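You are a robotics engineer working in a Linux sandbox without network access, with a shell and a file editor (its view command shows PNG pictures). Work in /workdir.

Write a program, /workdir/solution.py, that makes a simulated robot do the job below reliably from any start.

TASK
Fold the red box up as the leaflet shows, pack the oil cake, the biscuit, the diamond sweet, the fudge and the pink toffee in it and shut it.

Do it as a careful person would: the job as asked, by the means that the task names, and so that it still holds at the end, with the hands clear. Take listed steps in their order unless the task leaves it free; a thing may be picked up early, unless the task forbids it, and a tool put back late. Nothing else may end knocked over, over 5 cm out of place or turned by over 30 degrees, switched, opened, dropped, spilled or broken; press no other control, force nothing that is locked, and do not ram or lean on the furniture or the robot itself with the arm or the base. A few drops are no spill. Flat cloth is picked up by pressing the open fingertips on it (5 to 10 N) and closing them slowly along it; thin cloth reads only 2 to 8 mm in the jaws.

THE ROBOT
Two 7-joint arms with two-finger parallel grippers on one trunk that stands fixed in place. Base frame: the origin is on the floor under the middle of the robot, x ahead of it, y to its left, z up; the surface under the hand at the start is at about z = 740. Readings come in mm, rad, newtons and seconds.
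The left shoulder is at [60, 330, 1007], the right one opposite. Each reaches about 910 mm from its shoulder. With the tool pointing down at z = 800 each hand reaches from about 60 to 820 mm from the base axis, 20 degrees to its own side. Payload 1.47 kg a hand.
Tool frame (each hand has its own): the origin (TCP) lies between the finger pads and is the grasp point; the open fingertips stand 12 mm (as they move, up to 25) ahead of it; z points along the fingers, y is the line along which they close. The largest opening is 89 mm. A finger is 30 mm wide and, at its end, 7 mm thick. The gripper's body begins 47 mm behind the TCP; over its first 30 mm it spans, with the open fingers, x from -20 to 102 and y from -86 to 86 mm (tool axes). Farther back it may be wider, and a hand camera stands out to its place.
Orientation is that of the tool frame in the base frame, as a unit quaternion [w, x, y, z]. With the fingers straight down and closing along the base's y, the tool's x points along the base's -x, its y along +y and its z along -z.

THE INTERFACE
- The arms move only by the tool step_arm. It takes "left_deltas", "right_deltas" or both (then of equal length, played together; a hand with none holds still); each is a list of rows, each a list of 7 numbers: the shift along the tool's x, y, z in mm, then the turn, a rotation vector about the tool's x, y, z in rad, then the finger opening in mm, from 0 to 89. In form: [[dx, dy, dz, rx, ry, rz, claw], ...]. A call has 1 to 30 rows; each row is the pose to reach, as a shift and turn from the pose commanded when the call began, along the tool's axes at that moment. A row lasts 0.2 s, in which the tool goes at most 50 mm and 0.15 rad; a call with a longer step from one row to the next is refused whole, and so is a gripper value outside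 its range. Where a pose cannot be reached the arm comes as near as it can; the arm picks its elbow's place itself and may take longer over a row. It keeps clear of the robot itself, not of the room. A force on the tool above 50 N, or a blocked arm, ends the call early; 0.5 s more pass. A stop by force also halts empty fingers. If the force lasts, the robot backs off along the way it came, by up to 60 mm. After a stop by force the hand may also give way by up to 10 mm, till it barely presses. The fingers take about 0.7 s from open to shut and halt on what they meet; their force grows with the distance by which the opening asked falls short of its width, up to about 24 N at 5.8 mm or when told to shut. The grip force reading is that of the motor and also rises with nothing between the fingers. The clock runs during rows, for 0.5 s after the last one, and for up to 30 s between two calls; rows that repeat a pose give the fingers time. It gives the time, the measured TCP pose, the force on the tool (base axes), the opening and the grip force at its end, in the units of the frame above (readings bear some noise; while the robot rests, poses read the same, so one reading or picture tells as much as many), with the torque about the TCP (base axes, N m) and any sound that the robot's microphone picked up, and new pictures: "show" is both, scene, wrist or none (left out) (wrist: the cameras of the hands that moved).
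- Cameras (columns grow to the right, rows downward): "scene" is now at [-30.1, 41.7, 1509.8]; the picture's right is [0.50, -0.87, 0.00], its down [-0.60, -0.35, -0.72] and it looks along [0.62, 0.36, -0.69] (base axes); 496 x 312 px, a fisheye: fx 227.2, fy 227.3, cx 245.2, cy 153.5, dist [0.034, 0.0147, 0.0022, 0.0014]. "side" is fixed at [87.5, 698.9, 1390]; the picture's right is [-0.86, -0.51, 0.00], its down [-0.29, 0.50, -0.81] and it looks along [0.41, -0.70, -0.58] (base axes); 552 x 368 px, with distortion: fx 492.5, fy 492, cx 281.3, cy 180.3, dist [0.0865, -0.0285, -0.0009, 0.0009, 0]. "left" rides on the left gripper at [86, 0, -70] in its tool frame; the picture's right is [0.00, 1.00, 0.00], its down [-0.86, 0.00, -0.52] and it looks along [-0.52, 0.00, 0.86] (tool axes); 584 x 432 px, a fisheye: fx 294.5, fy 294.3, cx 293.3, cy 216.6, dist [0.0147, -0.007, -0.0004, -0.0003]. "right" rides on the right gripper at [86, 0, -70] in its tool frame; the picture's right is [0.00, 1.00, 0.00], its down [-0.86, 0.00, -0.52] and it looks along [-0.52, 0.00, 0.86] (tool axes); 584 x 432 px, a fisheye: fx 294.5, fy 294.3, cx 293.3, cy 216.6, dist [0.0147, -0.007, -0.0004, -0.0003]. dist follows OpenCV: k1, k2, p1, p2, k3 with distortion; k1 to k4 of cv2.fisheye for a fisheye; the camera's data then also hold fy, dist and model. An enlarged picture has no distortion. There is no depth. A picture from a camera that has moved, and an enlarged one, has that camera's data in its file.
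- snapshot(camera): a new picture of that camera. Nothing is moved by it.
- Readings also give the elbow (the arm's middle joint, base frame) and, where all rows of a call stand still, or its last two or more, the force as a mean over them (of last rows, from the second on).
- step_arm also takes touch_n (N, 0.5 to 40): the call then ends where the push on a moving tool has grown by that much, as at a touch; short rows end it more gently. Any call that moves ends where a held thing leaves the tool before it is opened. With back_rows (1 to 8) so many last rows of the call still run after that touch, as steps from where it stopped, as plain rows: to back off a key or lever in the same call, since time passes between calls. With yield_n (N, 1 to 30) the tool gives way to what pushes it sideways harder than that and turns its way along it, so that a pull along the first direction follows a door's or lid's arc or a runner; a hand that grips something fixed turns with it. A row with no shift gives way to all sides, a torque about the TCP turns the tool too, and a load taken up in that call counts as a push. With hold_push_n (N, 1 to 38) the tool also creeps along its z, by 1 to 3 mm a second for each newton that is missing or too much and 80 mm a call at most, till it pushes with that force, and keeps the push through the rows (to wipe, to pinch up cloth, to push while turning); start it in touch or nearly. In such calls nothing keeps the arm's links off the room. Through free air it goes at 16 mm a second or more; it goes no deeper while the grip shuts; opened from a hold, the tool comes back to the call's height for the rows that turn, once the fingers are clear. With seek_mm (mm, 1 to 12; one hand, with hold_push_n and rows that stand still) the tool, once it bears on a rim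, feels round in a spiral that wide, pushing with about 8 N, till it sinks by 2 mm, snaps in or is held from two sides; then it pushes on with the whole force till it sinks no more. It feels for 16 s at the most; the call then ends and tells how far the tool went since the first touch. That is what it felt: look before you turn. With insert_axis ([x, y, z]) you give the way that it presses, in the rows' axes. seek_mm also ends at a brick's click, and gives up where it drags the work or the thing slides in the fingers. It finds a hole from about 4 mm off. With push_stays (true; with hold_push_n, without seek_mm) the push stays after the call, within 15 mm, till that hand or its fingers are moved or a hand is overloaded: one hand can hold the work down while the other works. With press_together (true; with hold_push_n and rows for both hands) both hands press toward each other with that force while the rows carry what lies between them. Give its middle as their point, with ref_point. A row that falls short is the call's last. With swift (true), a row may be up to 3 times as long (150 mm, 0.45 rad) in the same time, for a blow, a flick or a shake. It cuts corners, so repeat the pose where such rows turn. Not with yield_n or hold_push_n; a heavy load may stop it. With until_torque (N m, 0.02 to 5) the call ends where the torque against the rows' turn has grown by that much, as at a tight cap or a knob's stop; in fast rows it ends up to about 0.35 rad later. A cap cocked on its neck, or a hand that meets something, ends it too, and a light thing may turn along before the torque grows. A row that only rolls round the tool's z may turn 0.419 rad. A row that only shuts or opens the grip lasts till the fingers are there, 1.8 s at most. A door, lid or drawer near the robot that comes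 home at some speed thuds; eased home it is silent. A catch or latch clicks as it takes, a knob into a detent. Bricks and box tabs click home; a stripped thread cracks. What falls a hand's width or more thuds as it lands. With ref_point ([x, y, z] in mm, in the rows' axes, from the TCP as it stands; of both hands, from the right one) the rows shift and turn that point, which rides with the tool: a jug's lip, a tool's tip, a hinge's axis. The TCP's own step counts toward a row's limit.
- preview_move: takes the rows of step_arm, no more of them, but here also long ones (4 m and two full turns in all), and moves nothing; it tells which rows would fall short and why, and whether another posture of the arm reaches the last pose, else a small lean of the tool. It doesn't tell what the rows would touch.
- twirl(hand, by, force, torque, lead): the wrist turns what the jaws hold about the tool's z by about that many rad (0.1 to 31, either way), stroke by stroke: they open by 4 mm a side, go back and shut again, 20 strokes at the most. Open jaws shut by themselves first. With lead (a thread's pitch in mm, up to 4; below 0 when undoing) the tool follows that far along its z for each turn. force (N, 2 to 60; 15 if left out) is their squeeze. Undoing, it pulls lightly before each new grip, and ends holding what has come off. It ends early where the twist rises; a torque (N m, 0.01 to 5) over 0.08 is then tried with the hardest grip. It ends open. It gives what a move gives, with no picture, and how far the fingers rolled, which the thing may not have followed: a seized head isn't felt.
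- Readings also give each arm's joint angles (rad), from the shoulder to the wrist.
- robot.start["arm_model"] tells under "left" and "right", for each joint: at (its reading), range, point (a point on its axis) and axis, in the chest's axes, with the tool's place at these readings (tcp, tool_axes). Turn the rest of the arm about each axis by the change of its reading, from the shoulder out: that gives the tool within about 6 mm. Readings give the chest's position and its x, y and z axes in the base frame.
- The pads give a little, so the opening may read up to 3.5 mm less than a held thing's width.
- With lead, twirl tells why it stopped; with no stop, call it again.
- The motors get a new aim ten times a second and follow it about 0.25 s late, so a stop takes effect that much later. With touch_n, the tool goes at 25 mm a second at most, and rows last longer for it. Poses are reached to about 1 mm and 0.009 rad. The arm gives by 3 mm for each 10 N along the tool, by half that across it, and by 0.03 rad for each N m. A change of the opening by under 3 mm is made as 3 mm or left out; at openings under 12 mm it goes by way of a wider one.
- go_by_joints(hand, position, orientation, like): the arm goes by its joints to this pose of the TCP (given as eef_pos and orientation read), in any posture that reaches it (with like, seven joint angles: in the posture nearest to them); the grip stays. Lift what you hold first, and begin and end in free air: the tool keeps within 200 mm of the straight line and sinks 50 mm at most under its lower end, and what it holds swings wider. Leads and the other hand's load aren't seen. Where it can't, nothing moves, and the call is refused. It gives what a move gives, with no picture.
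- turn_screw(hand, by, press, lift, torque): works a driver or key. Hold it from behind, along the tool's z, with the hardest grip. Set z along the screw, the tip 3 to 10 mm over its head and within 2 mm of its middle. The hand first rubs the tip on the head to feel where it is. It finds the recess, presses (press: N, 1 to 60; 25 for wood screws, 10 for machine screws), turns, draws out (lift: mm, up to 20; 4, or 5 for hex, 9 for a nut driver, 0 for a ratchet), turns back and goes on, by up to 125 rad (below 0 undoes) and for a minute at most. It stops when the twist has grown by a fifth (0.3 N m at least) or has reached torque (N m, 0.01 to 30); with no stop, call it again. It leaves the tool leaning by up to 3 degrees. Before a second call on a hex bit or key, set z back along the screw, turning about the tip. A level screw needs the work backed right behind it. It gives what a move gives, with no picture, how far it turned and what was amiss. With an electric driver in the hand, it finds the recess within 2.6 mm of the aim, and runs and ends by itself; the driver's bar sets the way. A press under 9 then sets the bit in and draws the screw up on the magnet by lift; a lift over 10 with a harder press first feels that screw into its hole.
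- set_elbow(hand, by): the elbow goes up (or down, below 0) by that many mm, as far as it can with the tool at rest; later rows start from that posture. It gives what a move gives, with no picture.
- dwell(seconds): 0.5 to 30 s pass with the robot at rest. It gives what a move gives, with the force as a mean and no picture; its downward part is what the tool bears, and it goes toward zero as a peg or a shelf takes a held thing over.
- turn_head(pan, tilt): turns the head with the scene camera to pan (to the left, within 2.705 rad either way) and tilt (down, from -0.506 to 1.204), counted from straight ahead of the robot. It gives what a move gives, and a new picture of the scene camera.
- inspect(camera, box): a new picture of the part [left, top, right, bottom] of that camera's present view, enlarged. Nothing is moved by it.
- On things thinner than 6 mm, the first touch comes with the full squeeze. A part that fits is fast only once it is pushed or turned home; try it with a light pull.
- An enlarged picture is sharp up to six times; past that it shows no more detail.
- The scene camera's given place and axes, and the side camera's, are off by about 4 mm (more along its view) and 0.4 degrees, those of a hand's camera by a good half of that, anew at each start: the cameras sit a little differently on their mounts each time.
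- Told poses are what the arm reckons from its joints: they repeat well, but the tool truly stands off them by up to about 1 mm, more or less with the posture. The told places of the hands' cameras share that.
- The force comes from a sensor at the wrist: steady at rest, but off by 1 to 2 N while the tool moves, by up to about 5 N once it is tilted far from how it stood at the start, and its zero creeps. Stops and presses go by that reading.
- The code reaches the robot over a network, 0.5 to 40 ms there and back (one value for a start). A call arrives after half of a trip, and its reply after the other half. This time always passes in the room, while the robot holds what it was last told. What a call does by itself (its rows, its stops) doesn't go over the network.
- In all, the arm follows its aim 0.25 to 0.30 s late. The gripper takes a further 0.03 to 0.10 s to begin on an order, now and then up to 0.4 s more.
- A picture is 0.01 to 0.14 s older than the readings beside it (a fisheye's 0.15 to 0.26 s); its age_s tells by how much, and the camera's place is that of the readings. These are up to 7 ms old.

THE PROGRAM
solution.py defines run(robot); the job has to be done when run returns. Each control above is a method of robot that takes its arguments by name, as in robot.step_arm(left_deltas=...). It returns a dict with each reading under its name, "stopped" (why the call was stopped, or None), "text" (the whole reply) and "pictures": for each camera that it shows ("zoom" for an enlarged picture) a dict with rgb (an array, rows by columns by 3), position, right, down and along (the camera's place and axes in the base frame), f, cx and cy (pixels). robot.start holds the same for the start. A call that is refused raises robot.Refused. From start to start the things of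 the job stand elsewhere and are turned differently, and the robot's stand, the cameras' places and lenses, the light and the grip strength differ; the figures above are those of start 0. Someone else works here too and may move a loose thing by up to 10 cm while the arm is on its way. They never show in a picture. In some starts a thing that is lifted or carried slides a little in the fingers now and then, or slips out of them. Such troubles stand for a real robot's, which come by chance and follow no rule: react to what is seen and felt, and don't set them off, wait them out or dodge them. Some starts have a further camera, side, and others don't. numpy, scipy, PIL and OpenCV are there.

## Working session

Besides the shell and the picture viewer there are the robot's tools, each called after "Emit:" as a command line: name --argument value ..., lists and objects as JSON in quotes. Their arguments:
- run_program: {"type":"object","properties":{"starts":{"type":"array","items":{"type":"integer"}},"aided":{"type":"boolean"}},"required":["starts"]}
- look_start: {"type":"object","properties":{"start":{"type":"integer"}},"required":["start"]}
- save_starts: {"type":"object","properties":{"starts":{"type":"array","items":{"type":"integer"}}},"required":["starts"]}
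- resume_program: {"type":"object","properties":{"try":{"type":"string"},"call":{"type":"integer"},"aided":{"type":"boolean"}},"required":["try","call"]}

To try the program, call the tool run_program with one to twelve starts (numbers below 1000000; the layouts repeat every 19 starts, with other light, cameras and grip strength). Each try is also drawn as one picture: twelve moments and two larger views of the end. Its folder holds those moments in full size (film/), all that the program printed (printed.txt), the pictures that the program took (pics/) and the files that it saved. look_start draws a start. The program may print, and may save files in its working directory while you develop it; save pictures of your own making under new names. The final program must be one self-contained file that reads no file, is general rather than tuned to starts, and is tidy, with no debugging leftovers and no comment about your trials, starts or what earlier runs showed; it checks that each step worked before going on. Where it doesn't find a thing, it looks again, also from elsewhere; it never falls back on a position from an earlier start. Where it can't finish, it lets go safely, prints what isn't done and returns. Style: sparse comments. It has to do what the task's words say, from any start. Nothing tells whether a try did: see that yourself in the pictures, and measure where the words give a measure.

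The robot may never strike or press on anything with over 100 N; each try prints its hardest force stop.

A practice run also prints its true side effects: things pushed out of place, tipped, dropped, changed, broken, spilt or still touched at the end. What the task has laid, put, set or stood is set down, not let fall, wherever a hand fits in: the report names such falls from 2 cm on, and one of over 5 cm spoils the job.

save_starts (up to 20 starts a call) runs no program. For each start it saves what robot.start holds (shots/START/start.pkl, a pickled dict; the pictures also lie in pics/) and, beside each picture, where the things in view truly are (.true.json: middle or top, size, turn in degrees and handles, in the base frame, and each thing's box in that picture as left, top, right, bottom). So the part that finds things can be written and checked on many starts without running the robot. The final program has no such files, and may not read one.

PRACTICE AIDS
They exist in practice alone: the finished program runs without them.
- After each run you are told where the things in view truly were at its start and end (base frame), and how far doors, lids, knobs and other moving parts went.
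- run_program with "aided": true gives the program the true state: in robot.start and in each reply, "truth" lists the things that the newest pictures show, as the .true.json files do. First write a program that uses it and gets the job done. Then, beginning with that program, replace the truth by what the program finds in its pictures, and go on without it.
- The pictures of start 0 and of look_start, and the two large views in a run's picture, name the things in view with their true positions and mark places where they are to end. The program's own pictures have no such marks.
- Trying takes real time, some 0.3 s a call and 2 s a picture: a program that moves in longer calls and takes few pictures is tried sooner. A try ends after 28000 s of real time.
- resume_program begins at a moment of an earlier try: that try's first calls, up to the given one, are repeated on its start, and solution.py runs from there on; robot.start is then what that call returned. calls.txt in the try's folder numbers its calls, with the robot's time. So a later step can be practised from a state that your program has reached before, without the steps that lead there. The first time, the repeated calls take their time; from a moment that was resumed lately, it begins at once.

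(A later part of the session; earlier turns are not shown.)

View /tmp/a.png

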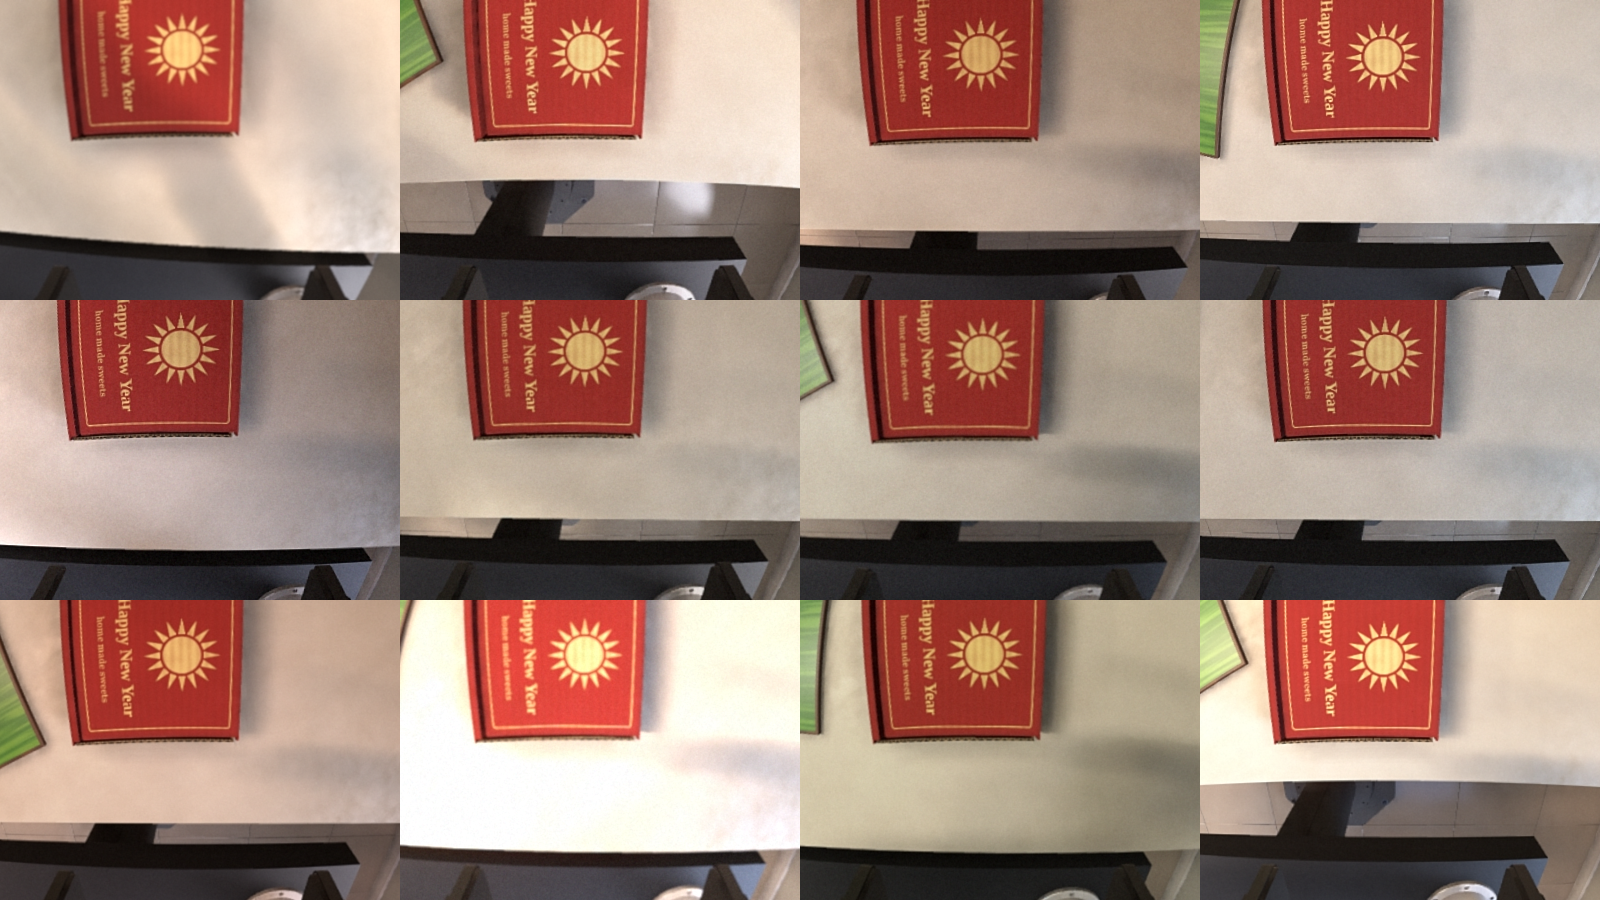

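View /workdir/runs/075_start334/film.png

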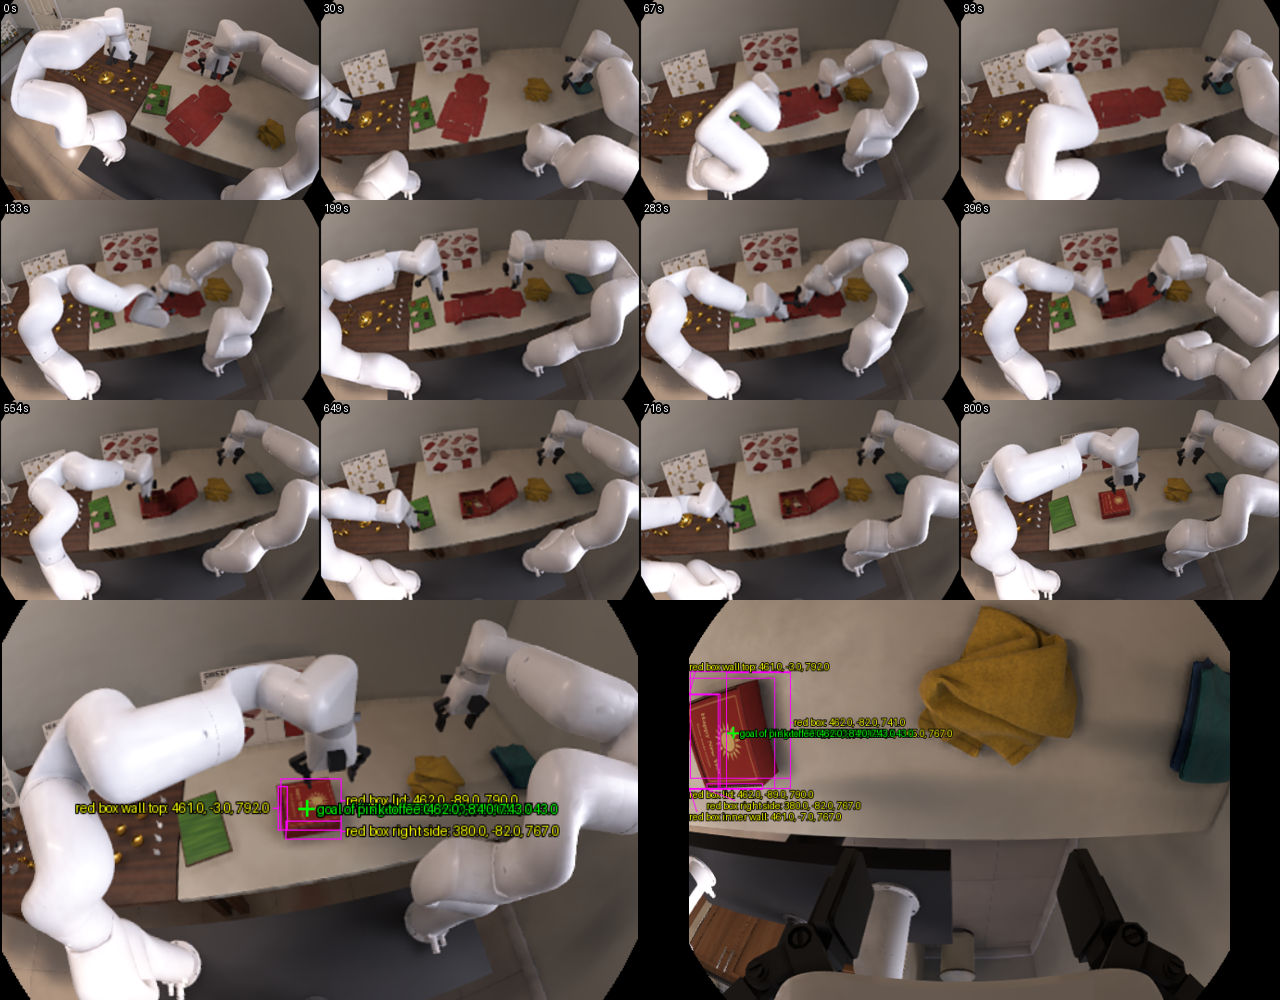

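Emit:
run_program --starts '[1900,1901,1903,1904,1905,1906,1907,1908,1909,1910,1911,1917]'

```text
start 1900: the program ran to its end; ended at 708 s after 318 calls; force stops 0; side effects: none; picture: runs/076_start1900/film.png
truly, at the start (base frame, mm): red box middle [463.0, -102.0, 741.0], turned 172.0 degrees; oil cake middle [423.0, 190.0, 762.0], turned -88.0 degrees; red box inside top [462.0, -103.0, 743.0], turned 172.0 degrees; biscuit middle [462.0, 263.0, 756.0], turned -88.0 degrees; diamond sweet middle [505.0, 193.0, 756.0], turned -80.0 degrees; fudge middle [544.0, 266.0, 758.0], turned -4.0 degrees; pink toffee middle [587.0, 196.0, 757.0], turned -95.0 degrees; red box front wall middle [477.0, 4.0, 741.0], turned to -0.0 degrees (shut 90.0, open 0.0); red box wall top middle [481.0, 32.0, 741.0], turned to 0.0 degrees (shut 90.0, open 0.0); cotton wick middle [445.0, 402.0, 757.0], turned 90.0 degrees; cotton wick middle [395.0, 402.0, 757.0], turned 90.0 degrees; red box right side middle [357.0, -87.0, 741.0], turned to -0.0 degrees (shut 90.0, open 0.0); cotton wick middle [495.0, 402.0, 757.0], turned 90.0 degrees; red box right front ear middle [372.0, 19.0, 741.0], turned to -0.0 degrees (shut 90.0, open 0.0); red box inner wall middle [485.0, 60.0, 741.0], turned to 0.0 degrees (shut 90.0, open 0.0); leaf-lined board middle [504.0, 229.0, 744.0], turned -88.0 degrees
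truly, at the end (base frame, mm): red box middle [449.0, -103.0, 741.0], turned -180.0 degrees; oil cake middle [491.0, -121.0, 757.0], turned 13.0 degrees; red box inside top [449.0, -104.0, 743.0], turned -180.0 degrees; biscuit middle [469.0, -70.0, 751.0], turned 81.0 degrees; diamond sweet middle [443.0, -130.0, 751.0], turned 58.0 degrees; fudge middle [410.0, -73.0, 753.0], turned -1.0 degrees; pink toffee middle [401.0, -132.0, 752.0], turned 1.0 degrees; red box lid middle [449.0, -110.0, 790.0], turned to 93.7 degrees (shut 90.0, open 0.0); red box right lid wing middle [374.0, -108.0, 770.0], turned to 94.2 degrees (shut 90.0, open 0.0); red box right side middle [368.0, -103.0, 767.0], turned to 89.5 degrees (shut 90.0, open 0.0); red box right back ear middle [396.0, -182.0, 767.0], turned to 89.4 degrees (shut 90.0, open 0.0); red box back wall middle [450.0, -185.0, 767.0], turned to 87.6 degrees (shut 90.0, open 0.0); red box wall top middle [449.0, -24.0, 792.0], turned to 88.3 degrees (shut 90.0, open 0.0); red box right front ear middle [396.0, -25.0, 767.0], turned to 89.6 degrees (shut 90.0, open 0.0); red box lid flap middle [449.0, -33.0, 767.0], turned to 86.0 degrees (shut 90.0, open 0.0); red box inner wall middle [449.0, -28.0, 767.0], turned to 90.8 degrees (shut 90.0, open 0.0)
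truly, parts that move: red box front wall turns from 90 (shut) to 0 (open) degrees: -0 at the start, -0 to 90.6 on the way, 89.4 at the end; red box wall top turns from 90 (shut) to 0 (open) degrees: 0 at the start, 0 to 90.7 on the way, 88.3 at the end; red box right side turns from 90 (shut) to 0 (open) degrees: -0 at the start, -0 to 152.8 on the way, 89.5 at the end; red box right front ear turns from 90 (shut) to 0 (open) degrees: -0 at the start, -51.9 to 148.6 on the way, 89.6 at the end; red box inner wall turns from 90 (shut) to 0 (open) degrees: 0 at the start, 0 to 108.8 on the way, 90.8 at the end; red box left side turns from 90 (shut) to 0 (open) degrees: -0 at the start, -0 to 147.5 on the way, 89.2 at the end; red box left front ear turns from 90 (shut) to 0 (open) degrees: -0 at the start, -30.9 to 148.2 on the way, 89.6 at the end; red box lid flap turns from 90 (shut) to 0 (open) degrees: 0 at the start, -0.4 to 111.5 on the way, 86 at the end

start 1901: the program ran to its end; ended at 725 s after 333 calls; force stops 0; side effects: none; picture: runs/076_start1901/film.png
truly, at the start (base frame, mm): red box middle [466.0, -104.0, 741.0], turned -91.0 degrees; oil cake middle [642.0, 264.0, 762.0], turned 102.0 degrees; red box inside top [468.0, -104.0, 743.0], turned -91.0 degrees; biscuit middle [617.0, 185.0, 756.0], turned 102.0 degrees; diamond sweet middle [562.0, 247.0, 756.0], turned 110.0 degrees; fudge middle [536.0, 168.0, 758.0], turned -174.0 degrees; pink toffee middle [481.0, 231.0, 757.0], turned 95.0 degrees; red box left side middle [468.0, 3.0, 741.0], turned to -0.0 degrees (shut 90.0, open 0.0); red box front wall middle [359.0, -102.0, 741.0], turned to -0.0 degrees (shut 90.0, open 0.0); red box left front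 ear middle [360.0, 5.0, 741.0], turned to -0.0 degrees (shut 90.0, open 0.0); red box back wall middle [573.0, -106.0, 741.0], turned to -0.0 degrees (shut 90.0, open 0.0); red box left back ear middle [574.0, 1.0, 741.0], turned to 0.0 degrees (shut 90.0, open 0.0); red box wall top middle [331.0, -101.0, 741.0], turned to -0.0 degrees (shut 90.0, open 0.0); red box right side middle [464.0, -210.0, 741.0], turned to -0.0 degrees (shut 90.0, open 0.0); red box inner wall middle [303.0, -101.0, 741.0], turned to 0.0 degrees (shut 90.0, open 0.0); red box right front ear middle [356.0, -208.0, 741.0], turned to -0.0 degrees (shut 90.0, open 0.0)
truly, at the end (base frame, mm): red box middle [451.0, -128.0, 741.0], turned 179.0 degrees; oil cake middle [491.0, -150.0, 757.0], turned -159.0 degrees; red box inside top [451.0, -129.0, 743.0], turned 179.0 degrees; biscuit middle [472.0, -98.0, 751.0], turned -91.0 degrees; diamond sweet middle [443.0, -158.0, 751.0], turned -125.0 degrees; fudge middle [416.0, -100.0, 753.0], turned 177.0 degrees; pink toffee middle [402.0, -158.0, 752.0], turned 178.0 degrees; red box lid middle [451.0, -135.0, 792.0], turned to 92.4 degrees (shut 90.0, open 0.0); red box right lid wing middle [376.0, -131.0, 772.0], turned to 94.4 degrees (shut 90.0, open 0.0); red box right side middle [370.0, -127.0, 767.0], turned to 89.8 degrees (shut 90.0, open 0.0); red box right back ear middle [397.0, -205.0, 767.0], turned to 89.4 degrees (shut 90.0, open 0.0); red box back wall middle [450.0, -210.0, 767.0], turned to 87.5 degrees (shut 90.0, open 0.0); red box wall top middle [452.0, -49.0, 792.0], turned to 88.0 degrees (shut 90.0, open 0.0); red box right front ear middle [400.0, -49.0, 767.0], turned to 89.6 degrees (shut 90.0, open 0.0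); red box lid flap middle [452.0, -57.0, 771.0], turned to 87.3 degrees (shut 90.0, open 0.0); red box inner wall middle [452.0, -53.0, 767.0], turned to 91.2 degrees (shut 90.0, open 0.0)
truly, parts that move: red box left side turns from 90 (shut) to 0 (open) degrees: -0 at the start, -0 to 146.8 on the way, 89.2 at the end; red box front wall turns from 90 (shut) to 0 (open) degrees: -0 at the start, -0 to 90.6 on the way, 89.4 at the end; red box left front ear turns from 90 (shut) to 0 (open) degrees: -0 at the start, -27.9 to 147.6 on the way, 89.6 at the end; red box back wall turns from 90 (shut) to 0 (open) degrees: -0 at the start, -0.1 to 90.5 on the way, 87.5 at the end; red box left back ear turns from 90 (shut) to 0 (open) degrees: 0 at the start, -27.9 to 151.3 on the way, 89.4 at the end; red box wall top turns from 90 (shut) to 0 (open) degrees: -0 at the start, -0 to 90.4 on the way, 88 at the end; red box right side turns from 90 (shut) to 0 (open) degrees: -0 at the start, -0 to 148.5 on the way, 89.8 at the end; red box inner wall turns from 90 (shut) to 0 (open) degrees: 0 at the start, 0 to 109.2 on the way, 91.2 at the end

start 1903: the program ran to its end; ended at 702 s after 320 calls; force stops 0; side effects: none; picture: runs/076_start1903/film.png
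truly, at the start (base frame, mm): red box middle [387.0, -168.0, 741.0], turned -136.0 degrees; oil cake middle [661.0, 171.0, 762.0], turned 118.0 degrees; red box inside top [388.0, -169.0, 743.0], turned -136.0 degrees; biscuit middle [658.0, 88.0, 756.0], turned 118.0 degrees; diamond sweet middle [588.0, 133.0, 756.0], turned 126.0 degrees; fudge middle [586.0, 50.0, 758.0], turned -158.0 degrees; pink toffee middle [516.0, 94.0, 757.0], turned 111.0 degrees; cotton wick middle [395.0, 252.0, 757.0], turned 90.0 degrees; cotton wick middle [445.0, 252.0, 757.0], turned 90.0 degrees; cotton wick middle [495.0, 252.0, 757.0], turned 90.0 degrees; oil cup middle [442.0, 324.0, 751.0], turned 90.0 degrees; cotton wick middle [545.0, 252.0, 757.0], turned 90.0 degrees; red box left side middle [464.0, -94.0, 741.0], turned to -0.0 degrees (shut 90.0, open 0.0); oil cup middle [546.0, 324.0, 751.0], turned 90.0 degrees; cotton wick middle [595.0, 252.0, 757.0], turned 90.0 degrees; red box left back ear middle [537.0, -171.0, 741.0], turned to 0.0 degrees (shut 90.0, open 0.0)
truly, at the end (base frame, mm): red box middle [440.0, -144.0, 741.0], turned -180.0 degrees; oil cake middle [477.0, -163.0, 757.0], turned -141.0 degrees; red box inside top [440.0, -146.0, 743.0], turned -180.0 degrees; biscuit middle [458.0, -112.0, 751.0], turned -72.0 degrees; diamond sweet middle [429.0, -172.0, 751.0], turned -117.0 degrees; fudge middle [397.0, -115.0, 753.0], turned -2.0 degrees; pink toffee middle [391.0, -177.0, 752.0], turned -170.0 degrees; red box lid middle [440.0, -151.0, 792.0], turned to 91.9 degrees (shut 90.0, open 0.0); red box right lid wing middle [365.0, -148.0, 773.0], turned to 94.8 degrees (shut 90.0, open 0.0); red box right side middle [358.0, -145.0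, 767.0], turned to 89.2 degrees (shut 90.0, open 0.0); red box right back ear middle [386.0, -223.0, 767.0], turned to 89.4 degrees (shut 90.0, open 0.0); red box back wall middle [440.0, -227.0, 767.0], turned to 87.7 degrees (shut 90.0, open 0.0); red box wall top middle [440.0, -66.0, 792.0], turned to 85.5 degrees (shut 90.0, open 0.0); red box right front ear middle [387.0, -66.0, 767.0], turned to 89.6 degrees (shut 90.0, open 0.0); red box lid flap middle [440.0, -74.0, 772.0], turned to 87.7 degrees (shut 90.0, open 0.0); red box inner wall middle [440.0, -70.0, 767.0], turned to 93.7 degrees (shut 90.0, open 0.0)
truly, parts that move: red box left side turns from 90 (shut) to 0 (open) degrees: -0 at the start, -0 to 147.4 on the way, 89 at the end; red box left back ear turns from 90 (shut) to 0 (open) degrees: 0 at the start, -30.2 to 151.7 on the way, 89.4 at the end; red box back wall turns from 90 (shut) to 0 (open) degrees: -0 at the start, -0 to 90.5 on the way, 87.7 at the end; red box left front ear turns from 90 (shut) to 0 (open) degrees: -0 at the start, -30.2 to 149.3 on the way, 89.6 at the end; red box front wall turns from 90 (shut) to 0 (open) degrees: -0 at the start, -0 to 90.6 on the way, 89.4 at the end; red box wall top turns from 90 (shut) to 0 (open) degrees: -0 at the start, -0 to 88.2 on the way, 85.5 at the end; red box right back ear turns from 90 (shut) to 0 (open) degrees: 0 at the start, -37.2 to 152.5 on the way, 89.4 at the end; red box right lid wing turns from 90 (shut) to 0 (open) degrees: 0 at the start, -0.4 to 159.6 on the way, 94.8 at the end

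start 1904: the program ran to its end; ended at 688 s after 322 calls; force stops 0; side effects: none; picture: runs/076_start1904/film.png
truly, at the start (base frame, mm): red box middle [525.0, -219.0, 741.0], turned 162.0 degrees; oil cake middle [494.0, 45.0, 762.0], turned -95.0 degrees; red box inside top [525.0, -221.0, 743.0], turned 162.0 degrees; biscuit middle [541.0, 113.0, 756.0], turned -95.0 degrees; diamond sweet middle [576.0, 38.0, 756.0], turned -87.0 degrees; fudge middle [623.0, 106.0, 758.0], turned -11.0 degrees; pink toffee middle [657.0, 31.0, 757.0], turned -102.0 degrees; red box left back ear middle [593.0, -354.0, 741.0], turned to 0.0 degrees (shut 90.0, open 0.0); red box back wall middle [492.0, -321.0, 741.0], turned to -0.0 degrees (shut 90.0, open 0.0); red box left side middle [626.0, -253.0, 741.0], turned to -0.0 degrees (shut 90.0, open 0.0); red box left lid wing middle [550.0, -451.0, 741.0], turned to 0.0 degrees (shut 90.0, open 0.0); red box lid middle [460.0, -417.0, 741.0], turned to 0.0 degrees (shut 90.0, open 0.0); red box right back ear middle [391.0, -287.0, 741.0], turned to 0.0 degrees (shut 90.0, open 0.0); cotton wick middle [445.0, 252.0, 757.0], turned 90.0 degrees; cotton wick middle [395.0, 252.0, 757.0], turned 90.0 degrees; cotton wick middle [495.0, 252.0, 757.0], turned 90.0 degrees
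truly, at the end (base frame, mm): red box middle [451.0, -139.0, 741.0], turned 180.0 degrees; oil cake middle [492.0, -158.0, 757.0], turned 6.0 degrees; red box inside top [451.0, -140.0, 743.0], turned 180.0 degrees; biscuit middle [472.0, -106.0, 751.0], turned 74.0 degrees; diamond sweet middle [445.0, -166.0, 751.0], turned 57.0 degrees; fudge middle [412.0, -110.0, 753.0], turned -3.0 degrees; pink toffee middle [404.0, -169.0, 752.0], turned 0.0 degrees; red box lid middle [451.0, -146.0, 788.0], turned to 94.6 degrees (shut 90.0, open 0.0); red box right lid wing middle [375.0, -143.0, 769.0], turned to 93.3 degrees (shut 90.0, open 0.0); red box right side middle [369.0, -139.0, 767.0], turned to 89.6 degrees (shut 90.0, open 0.0); red box right back ear middle [397.0, -217.0, 767.0], turned to 89.5 degrees (shut 90.0, open 0.0); red box back wall middle [451.0, -221.0, 767.0], turned to 87.6 degrees (shut 90.0, open 0.0); red box wall top middle [451.0, -60.0, 792.0], turned to 89.4 degrees (shut 90.0, open 0.0); red box right front ear middle [399.0, -60.0, 767.0], turned to 89.6 degrees (shut 90.0, open 0.0); red box lid flap middle [451.0, -69.0, 765.0], turned to 85.1 degrees (shut 90.0, open 0.0); red box inner wall middle [451.0, -64.0, 767.0], turned to 89.7 degrees (shut 90.0, open 0.0)
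truly, parts that move: red box left back ear turns from 90 (shut) to 0 (open) degrees: 0 at the start, -31.6 to 150.2 on the way, 89.4 at the end; red box back wall turns from 90 (shut) to 0 (open) degrees: -0 at the start, -0 to 90.5 on the way, 87.6 at the end; red box left side turns from 90 (shut) to 0 (open) degrees: -0 at the start, -0 to 147.7 on the way, 89.3 at the end; red box left lid wing turns from 90 (shut) to 0 (open) degrees: 0 at the start, 0 to 161.4 on the way, 95.6 at the end; red box lid turns from 90 (shut) to 0 (open) degrees: 0 at the start, -0.8 to 94.6 on the way, 94.6 at the end; red box right back ear turns from 90 (shut) to 0 (open) degrees: 0 at the start, -39.6 to 152.7 on the way, 89.5 at the end; red box right side turns from 90 (shut) to 0 (open) degrees: -0 at the start, -0 to 149.6 on the way, 89.6 at the end; red box left front ear turns from 90 (shut) to 0 (open) degrees: -0 at the start, -31.7 to 148.1 on the way, 89.6 at the end

start 1905: the program ran to its end; ended at 706 s after 318 calls; force stops 0; side effects: none; picture: runs/076_start1905/film.png
truly, at the start (base frame, mm): red box middle [357.0, -36.0, 741.0], turned -169.0 degrees; oil cake middle [502.0, 185.0, 762.0], turned -90.0 degrees; red box inside top [357.0, -38.0, 743.0], turned -169.0 degrees; biscuit middle [542.0, 257.0, 756.0], turned -90.0 degrees; diamond sweet middle [584.0, 186.0, 756.0], turned -82.0 degrees; fudge middle [624.0, 258.0, 758.0], turned -6.0 degrees; pink toffee middle [666.0, 186.0, 757.0], turned -97.0 degrees; cotton wick middle [445.0, 352.0, 757.0], turned 90.0 degrees; cotton wick middle [495.0, 352.0, 757.0], turned 90.0 degrees; cotton wick middle [395.0, 352.0, 757.0], turned 90.0 degrees; cotton wick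 middle [545.0, 352.0, 757.0], turned 90.0 degrees; oil cup middle [496.0, 424.0, 751.0], turned 90.0 degrees; oil cup middle [392.0, 424.0, 751.0], turned 90.0 degrees; cotton wick middle [345.0, 352.0, 757.0], turned 90.0 degrees; red box left back ear middle [481.0, -120.0, 741.0], turned to 0.0 degrees (shut 90.0, open 0.0); red box back wall middle [377.0, -141.0, 741.0], turned to -0.0 degrees (shut 90.0, open 0.0)
truly, at the end (base frame, mm): red box middle [449.0, -130.0, 741.0], turned -180.0 degrees; oil cake middle [490.0, -148.0, 757.0], turned 12.0 degrees; red box inside top [449.0, -132.0, 743.0], turned -180.0 degrees; biscuit middle [470.0, -96.0, 751.0], turned 80.0 degrees; diamond sweet middle [442.0, -157.0, 751.0], turned 57.0 degrees; fudge middle [408.0, -101.0, 753.0], turned -1.0 degrees; pink toffee middle [402.0, -159.0, 752.0], turned 1.0 degrees; red box lid middle [449.0, -137.0, 790.0], turned to 93.4 degrees (shut 90.0, open 0.0); red box right lid wing middle [373.0, -135.0, 771.0], turned to 93.5 degrees (shut 90.0, open 0.0); red box right side middle [367.0, -131.0, 767.0], turned to 89.4 degrees (shut 90.0, open 0.0); red box right back ear middle [396.0, -209.0, 767.0], turned to 89.5 degrees (shut 90.0, open 0.0); red box back wall middle [449.0, -213.0, 767.0], turned to 87.6 degrees (shut 90.0, open 0.0); red box wall top middle [448.0, -52.0, 792.0], turned to 87.6 degrees (shut 90.0, open 0.0); red box right front ear middle [396.0, -52.0, 767.0], turned to 89.6 degrees (shut 90.0, open 0.0); red box lid flap middle [448.0, -60.0, 768.0], turned to 86.3 degrees (shut 90.0, open 0.0); red box inner wall middle [448.0, -56.0, 767.0], turned to 91.6 degrees (shut 90.0, open 0.0)
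truly, parts that move: red box left back ear turns from 90 (shut) to 0 (open) degrees: 0 at the start, -31.1 to 151 on the way, 89.5 at the end; red box back wall turns from 90 (shut) to 0 (open) degrees: -0 at the start, -0.1 to 90.5 on the way, 87.6 at the end; red box left side turns from 90 (shut) to 0 (open) degrees: -0 at the start, -0 to 147.6 on the way, 89.1 at the end; red box left lid wing turns from 90 (shut) to 0 (open) degrees: 0 at the start, -0.2 to 161.1 on the way, 95.4 at the end; red box lid turns from 90 (shut) to 0 (open) degrees: 0 at the start, -0.7 to 93.4 on the way, 93.4 at the end; red box right side turns from 90 (shut) to 0 (open) degrees: -0 at the start, -0 to 153.4 on the way, 89.4 at the end; red box right back ear turns from 90 (shut) to 0 (open) degrees: 0 at the start, -53.9 to 151.5 on the way, 89.5 at the end; red box right front ear turns from 90 (shut) to 0 (open) degrees: -0 at the start, -53.9 to 149.1 on the way, 89.6 at the end

start 1906: the program ran to its end; ended at 692 s after 322 calls; force stops 0; side effects: none; picture: runs/076_start1906/film.png
truly, at the start (base frame, mm): red box middle [463.0, -124.0, 741.0], turned -152.0 degrees; oil cake middle [393.0, 113.0, 762.0], turned -87.0 degrees; red box inside top [464.0, -126.0, 743.0], turned -152.0 degrees; biscuit middle [430.0, 187.0, 756.0], turned -87.0 degrees; diamond sweet middle [475.0, 118.0, 756.0], turned -79.0 degrees; fudge middle [512.0, 192.0, 758.0], turned -3.0 degrees; pink toffee middle [557.0, 123.0, 757.0], turned -94.0 degrees; red box right side middle [369.0, -174.0, 741.0], turned to -0.0 degrees (shut 90.0, open 0.0); red box back wall middle [513.0, -218.0, 741.0], turned to -0.0 degrees (shut 90.0, open 0.0); red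 box front wall middle [413.0, -30.0, 741.0], turned to -0.0 degrees (shut 90.0, open 0.0); red box right back ear middle [419.0, -268.0, 741.0], turned to 0.0 degrees (shut 90.0, open 0.0); red box right front ear middle [318.0, -79.0, 741.0], turned to -0.0 degrees (shut 90.0, open 0.0); red box left side middle [557.0, -74.0, 741.0], turned to -0.0 degrees (shut 90.0, open 0.0); red box wall top middle [399.0, -5.0, 741.0], turned to -0.0 degrees (shut 90.0, open 0.0); red box left back ear middle [607.0, -168.0, 741.0], turned to 0.0 degrees (shut 90.0, open 0.0); red box inner wall middle [386.0, 20.0, 741.0], turned to 0.0 degrees (shut 90.0, open 0.0)
truly, at the end (base frame, mm): red box middle [447.0, -132.0, 741.0], turned 180.0 degrees; oil cake middle [488.0, -150.0, 757.0], turned 15.0 degrees; red box inside top [447.0, -134.0, 743.0], turned 180.0 degrees; biscuit middle [467.0, -97.0, 751.0], turned 83.0 degrees; diamond sweet middle [439.0, -160.0, 751.0], turned 57.0 degrees; fudge middle [408.0, -103.0, 753.0], turned -2.0 degrees; pink toffee middle [399.0, -160.0, 752.0], turned 0.0 degrees; red box lid middle [447.0, -138.0, 791.0], turned to 92.1 degrees (shut 90.0, open 0.0); red box right lid wing middle [372.0, -135.0, 772.0], turned to 94.4 degrees (shut 90.0, open 0.0); red box right side middle [365.0, -132.0, 767.0], turned to 89.3 degrees (shut 90.0, open 0.0); red box right back ear middle [393.0, -210.0, 767.0], turned to 89.5 degrees (shut 90.0, open 0.0); red box back wall middle [447.0, -214.0, 767.0], turned to 88.5 degrees (shut 90.0, open 0.0); red box wall top middle [447.0, -53.0, 792.0], turned to 88.8 degrees (shut 90.0, open 0.0); red box right front ear middle [395.0, -53.0, 767.0], turned to 89.6 degrees (shut 90.0, open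 0.0); red box lid flap middle [447.0, -61.0, 769.0], turned to 87.8 degrees (shut 90.0, open 0.0); red box inner wall middle [447.0, -57.0, 767.0], turned to 90.4 degrees (shut 90.0, open 0.0)
truly, parts that move: red box right side turns from 90 (shut) to 0 (open) degrees: -0 at the start, -0 to 148.4 on the way, 89.3 at the end; red box back wall turns from 90 (shut) to 0 (open) degrees: -0 at the start, -0 to 90.5 on the way, 88.5 at the end; red box front wall turns from 90 (shut) to 0 (open) degrees: -0 at the start, -0 to 90.6 on the way, 89.4 at the end; red box right back ear turns from 90 (shut) to 0 (open) degrees: 0 at the start, -34.7 to 151.4 on the way, 89.5 at the end; red box right front ear turns from 90 (shut) to 0 (open) degrees: -0 at the start, -34.8 to 149.7 on the way, 89.6 at the end; red box left side turns from 90 (shut) to 0 (open) degrees: -0 at the start, -0 to 146.8 on the way, 89.2 at the end; red box wall top turns from 90 (shut) to 0 (open) degrees: -0 at the start, -0 to 91.3 on the way, 88.8 at the end; red box left back ear turns from 90 (shut) to 0 (open) degrees: 0 at the start, -27.9 to 152.1 on the way, 89.5 at the end

start 1907: the program ran to its end; ended at 690 s after 319 calls; force stops 0; side effects: none; picture: runs/076_start1907/film.png
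truly, at the start (base frame, mm): red box middle [514.0, -292.0, 741.0], turned 173.0 degrees; oil cake middle [599.0, 124.0, 762.0], turned 109.0 degrees; red box inside top [514.0, -294.0, 743.0], turned 173.0 degrees; biscuit middle [584.0, 43.0, 756.0], turned 109.0 degrees; diamond sweet middle [521.0, 97.0, 756.0], turned 117.0 degrees; fudge middle [506.0, 16.0, 758.0], turned -167.0 degrees; pink toffee middle [444.0, 70.0, 757.0], turned 102.0 degrees; red box right front ear middle [420.0, -174.0, 741.0], turned to -0.0 degrees (shut 90.0, open 0.0); red box right side middle [408.0, -280.0, 741.0], turned to -0.0 degrees (shut 90.0, open 0.0); red box front wall middle [526.0, -186.0, 741.0], turned to -0.0 degrees (shut 90.0, open 0.0); red box wall top middle [529.0, -158.0, 741.0], turned to -0.0 degrees (shut 90.0, open 0.0); red box inner wall middle [533.0, -130.0, 741.0], turned to 0.0 degrees (shut 90.0, open 0.0); red box right back ear middle [396.0, -386.0, 741.0], turned to 0.0 degrees (shut 90.0, open 0.0); cotton wick middle [445.0, 202.0, 757.0], turned 90.0 degrees; cotton wick middle [495.0, 202.0, 757.0], turned 90.0 degrees; leaf-lined board middle [533.0, 63.0, 744.0], turned 109.0 degrees
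truly, at the end (base frame, mm): red box middle [450.0, -173.0, 741.0], turned 180.0 degrees; oil cake middle [490.0, -190.0, 757.0], turned -149.0 degrees; red box inside top [450.0, -174.0, 743.0], turned 180.0 degrees; biscuit middle [468.0, -136.0, 751.0], turned -82.0 degrees; diamond sweet middle [442.0, -198.0, 751.0], turned -123.0 degrees; fudge middle [408.0, -143.0, 753.0], turned -2.0 degrees; pink toffee middle [403.0, -201.0, 752.0], turned -180.0 degrees; red box lid middle [450.0, -180.0, 790.0], turned to 93.8 degrees (shut 90.0, open 0.0); red box right lid wing middle [375.0, -177.0, 770.0], turned to 94.9 degrees (shut 90.0, open 0.0); red box right side middle [368.0, -173.0, 767.0], turned to 89.5 degrees (shut 90.0, open 0.0); red box right back ear middle [396.0, -251.0, 767.0], turned to 89.5 degrees (shut 90.0, open 0.0); red box back wall middle [450.0, -255.0, 767.0], turned to 87.6 degrees (shut 90.0, open 0.0); red box wall top middle [450.0, -94.0, 792.0], turned to 85.5 degrees (shut 90.0, open 0.0); red box right front ear middle [398.0, -94.0, 767.0], turned to 89.6 degrees (shut 90.0, open 0.0); red box lid flap middle [450.0, -103.0, 767.0], turned to 85.9 degrees (shut 90.0, open 0.0); red box inner wall middle [450.0, -98.0, 767.0], turned to 93.7 degrees (shut 90.0, open 0.0)
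truly, parts that move: red box right front ear turns from 90 (shut) to 0 (open) degrees: -0 at the start, -30.7 to 150.3 on the way, 89.6 at the end; red box right side turns from 90 (shut) to 0 (open) degrees: -0 at the start, -0 to 147.5 on the way, 89.5 at the end; red box front wall turns from 90 (shut) to 0 (open) degrees: -0 at the start, -0 to 90.6 on the way, 89.4 at the end; red box wall top turns from 90 (shut) to 0 (open) degrees: -0 at the start, -0 to 87.7 on the way, 85.5 at the end; red box inner wall turns from 90 (shut) to 0 (open) degrees: 0 at the start, 0 to 109.1 on the way, 93.7 at the end; red box right back ear turns from 90 (shut) to 0 (open) degrees: 0 at the start, -30.7 to 152.8 on the way, 89.5 at the end; red box back wall turns from 90 (shut) to 0 (open) degrees: -0 at the start, -0 to 90.5 on the way, 87.6 at the end; red box right lid wing turns from 90 (shut) to 0 (open) degrees: 0 at the start, -0.1 to 159.9 on the way, 94.9 at the end

start 1908: the program ran to its end; ended at 717 s after 327 calls; force stops 0; side effects: none; picture: runs/076_start1908/film.png
truly, at the start (base frame, mm): red box middle [477.0, -192.0, 741.0], turned -124.0 degrees; oil cake middle [556.0, 83.0, 762.0], turned -104.0 degrees; red box inside top [479.0, -193.0, 743.0], turned -124.0 degrees; biscuit middle [614.0, 143.0, 756.0], turned -104.0 degrees; diamond sweet middle [636.0, 63.0, 756.0], turned -96.0 degrees; fudge middle [693.0, 123.0, 758.0], turned -20.0 degrees; pink toffee middle [715.0, 43.0, 757.0], turned -111.0 degrees; cotton wick middle [445.0, 252.0, 757.0], turned 90.0 degrees; cotton wick middle [395.0, 252.0, 757.0], turned 90.0 degrees; cotton wick middle [495.0, 252.0, 757.0], turned 90.0 degrees; cotton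 wick middle [545.0, 252.0, 757.0], turned 90.0 degrees; oil cup middle [442.0, 324.0, 751.0], turned 90.0 degrees; cotton wick middle [595.0, 252.0, 757.0], turned 90.0 degrees; red box left front ear middle [448.0, -43.0, 741.0], turned to -0.0 degrees (shut 90.0, open 0.0); oil cup middle [546.0, 324.0, 751.0], turned 90.0 degrees; leaf-lined board middle [645.0, 98.0, 744.0], turned -104.0 degrees
truly, at the end (base frame, mm): red box middle [449.0, -131.0, 741.0], turned -179.0 degrees; oil cake middle [493.0, -147.0, 757.0], turned -3.0 degrees; red box inside top [449.0, -133.0, 743.0], turned -179.0 degrees; diamond sweet middle [444.0, -156.0, 751.0], turned 58.0 degrees; fudge middle [410.0, -100.0, 753.0], turned -1.0 degrees; pink toffee middle [404.0, -158.0, 752.0], turned -89.0 degrees; red box lid middle [449.0, -138.0, 790.0], turned to 93.6 degrees (shut 90.0, open 0.0); red box right lid wing middle [373.0, -136.0, 771.0], turned to 93.1 degrees (shut 90.0, open 0.0); red box right side middle [368.0, -132.0, 767.0], turned to 89.5 degrees (shut 90.0, open 0.0); red box right back ear middle [396.0, -210.0, 767.0], turned to 89.4 degrees (shut 90.0, open 0.0); red box back wall middle [450.0, -214.0, 767.0], turned to 87.6 degrees (shut 90.0, open 0.0); red box wall top middle [449.0, -52.0, 792.0], turned to 88.2 degrees (shut 90.0, open 0.0); red box right front ear middle [396.0, -53.0, 767.0], turned to 89.6 degrees (shut 90.0, open 0.0); red box lid flap middle [449.0, -61.0, 768.0], turned to 86.1 degrees (shut 90.0, open 0.0); red box inner wall middle [449.0, -56.0, 767.0], turned to 91.0 degrees (shut 90.0, open 0.0); red box left back ear middle [504.0, -209.0, 767.0], turned to 89.4 degrees (shut 90.0, open 0.0)
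truly, parts that move: red box left front ear turns from 90 (shut) to 0 (open) degrees: -0 at the start, -28.8 to 149.8 on the way, 89.6 at the end; red box right side turns from 90 (shut) to 0 (open) degrees: -0 at the start, -0 to 149.8 on the way, 89.5 at the end; red box right front ear turns from 90 (shut) to 0 (open) degrees: -0 at the start, -40.4 to 150.2 on the way, 89.6 at the end; red box front wall turns from 90 (shut) to 0 (open) degrees: -0 at the start, -0 to 90.6 on the way, 89.4 at the end; red box wall top turns from 90 (shut) to 0 (open) degrees: -0 at the start, -0 to 90.6 on the way, 88.2 at the end; red box inner wall turns from 90 (shut) to 0 (open) degrees: 0 at the start, 0 to 109.2 on the way, 91 at the end; red box left side turns from 90 (shut) to 0 (open) degrees: -0 at the start, -0 to 147 on the way, 89.7 at the end; red box back wall turns from 90 (shut) to 0 (open) degrees: -0 at the start, -0 to 90.5 on the way, 87.6 at the end

start 1909: the program ran to its end; ended at 332 s after 174 calls; force stops 0; side effects: none; picture: runs/076_start1909/film.png
truly, at the start (base frame, mm): red box middle [417.0, -115.0, 741.0], turned -110.0 degrees; oil cake middle [445.0, 86.0, 762.0], turned -101.0 degrees; red box inside top [419.0, -116.0, 743.0], turned -110.0 degrees; biscuit middle [499.0, 149.0, 756.0], turned -101.0 degrees; diamond sweet middle [525.0, 71.0, 756.0], turned -93.0 degrees; fudge middle [579.0, 134.0, 758.0], turned -17.0 degrees; pink toffee middle [606.0, 55.0, 757.0], turned -108.0 degrees; cotton wick middle [495.0, 252.0, 757.0], turned 90.0 degrees; cotton wick middle [445.0, 252.0, 757.0], turned 90.0 degrees; cotton wick middle [545.0, 252.0, 757.0], turned 90.0 degrees; cotton wick middle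 [395.0, 252.0, 757.0], turned 90.0 degrees; oil cup middle [442.0, 324.0, 751.0], turned 90.0 degrees; oil cup middle [546.0, 324.0, 751.0], turned 90.0 degrees; cotton wick middle [595.0, 252.0, 757.0], turned 90.0 degrees; red box right side middle [381.0, -216.0, 741.0], turned to -0.0 degrees (shut 90.0, open 0.0); red box back wall middle [518.0, -152.0, 741.0], turned to -0.0 degrees (shut 90.0, open 0.0)
truly, at the end (base frame, mm): red box middle [459.0, -200.0, 741.0], turned -175.0 degrees; oil cake middle [445.0, 86.0, 762.0], turned -101.0 degrees; red box inside top [459.0, -201.0, 743.0], turned -175.0 degrees; biscuit middle [499.0, 149.0, 756.0], turned -101.0 degrees; diamond sweet middle [525.0, 71.0, 756.0], turned -93.0 degrees; fudge middle [579.0, 134.0, 758.0], turned -17.0 degrees; pink toffee middle [606.0, 55.0, 757.0], turned -108.0 degrees; red box inner wall middle [446.0, -44.0, 774.0], turned to 2.5 degrees (shut 90.0, open 0.0); red box wall top middle [448.0, -69.0, 761.0], turned to 6.8 degrees (shut 90.0, open 0.0); red box right front ear middle [397.0, -122.0, 769.0], turned to 81.8 degrees (shut 90.0, open 0.0); red box left front ear middle [507.0, -113.0, 769.0], turned to 81.4 degrees (shut 90.0, open 0.0); red box front wall middle [450.0, -95.0, 750.0], turned to 20.5 degrees (shut 90.0, open 0.0); red box right side middle [376.0, -207.0, 767.0], turned to 84.7 degrees (shut 90.0, open 0.0); red box left side middle [543.0, -192.0, 767.0], turned to 84.9 degrees (shut 90.0, open 0.0); leaf-lined board middle [532.0, 106.0, 744.0], turned -101.0 degrees; red box left back ear middle [522.0, -276.0, 769.0], turned to 82.2 degrees (shut 90.0, open 0.0)
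truly, parts that move: red box right side turns from 90 (shut) to 0 (open) degrees: -0 at the start, -0 to 147.7 on the way, 84.7 at the end; red box back wall turns from 90 (shut) to 0 (open) degrees: -0 at the start, -0 to 0.2 on the way, 0 at the end; red box right back ear turns from 90 (shut) to 0 (open) degrees: 0 at the start, -31.8 to 153.1 on the way, 84 at the end; red box front wall turns from 90 (shut) to 0 (open) degrees: -0 at the start, -0 to 50.1 on the way, 20.5 at the end; red box right front ear turns from 90 (shut) to 0 (open) degrees: -0 at the start, -31.9 to 149.3 on the way, 81.8 at the end; red box left side turns from 90 (shut) to 0 (open) degrees: -0 at the start, -0 to 146.7 on the way, 84.9 at the end; red box left back ear turns from 90 (shut) to 0 (open) degrees: 0 at the start, -27.9 to 150.5 on the way, 82.2 at the end; red box wall top turns from 90 (shut) to 0 (open) degrees: -0 at the start, -0 to 16.6 on the way, 6.8 at the end
Gave up: it found no way there; nothing moved. Not done: fold the tray, fold the lid, find the sweets, pack the oil cake, pack the biscuit, pack the diamond sweet, pack the fudge, pack the pink toffee, shut the box

start 1910: the program ran to its end; ended at 694 s after 324 calls; force stops 0; side effects: none; picture: runs/076_start1910/film.png
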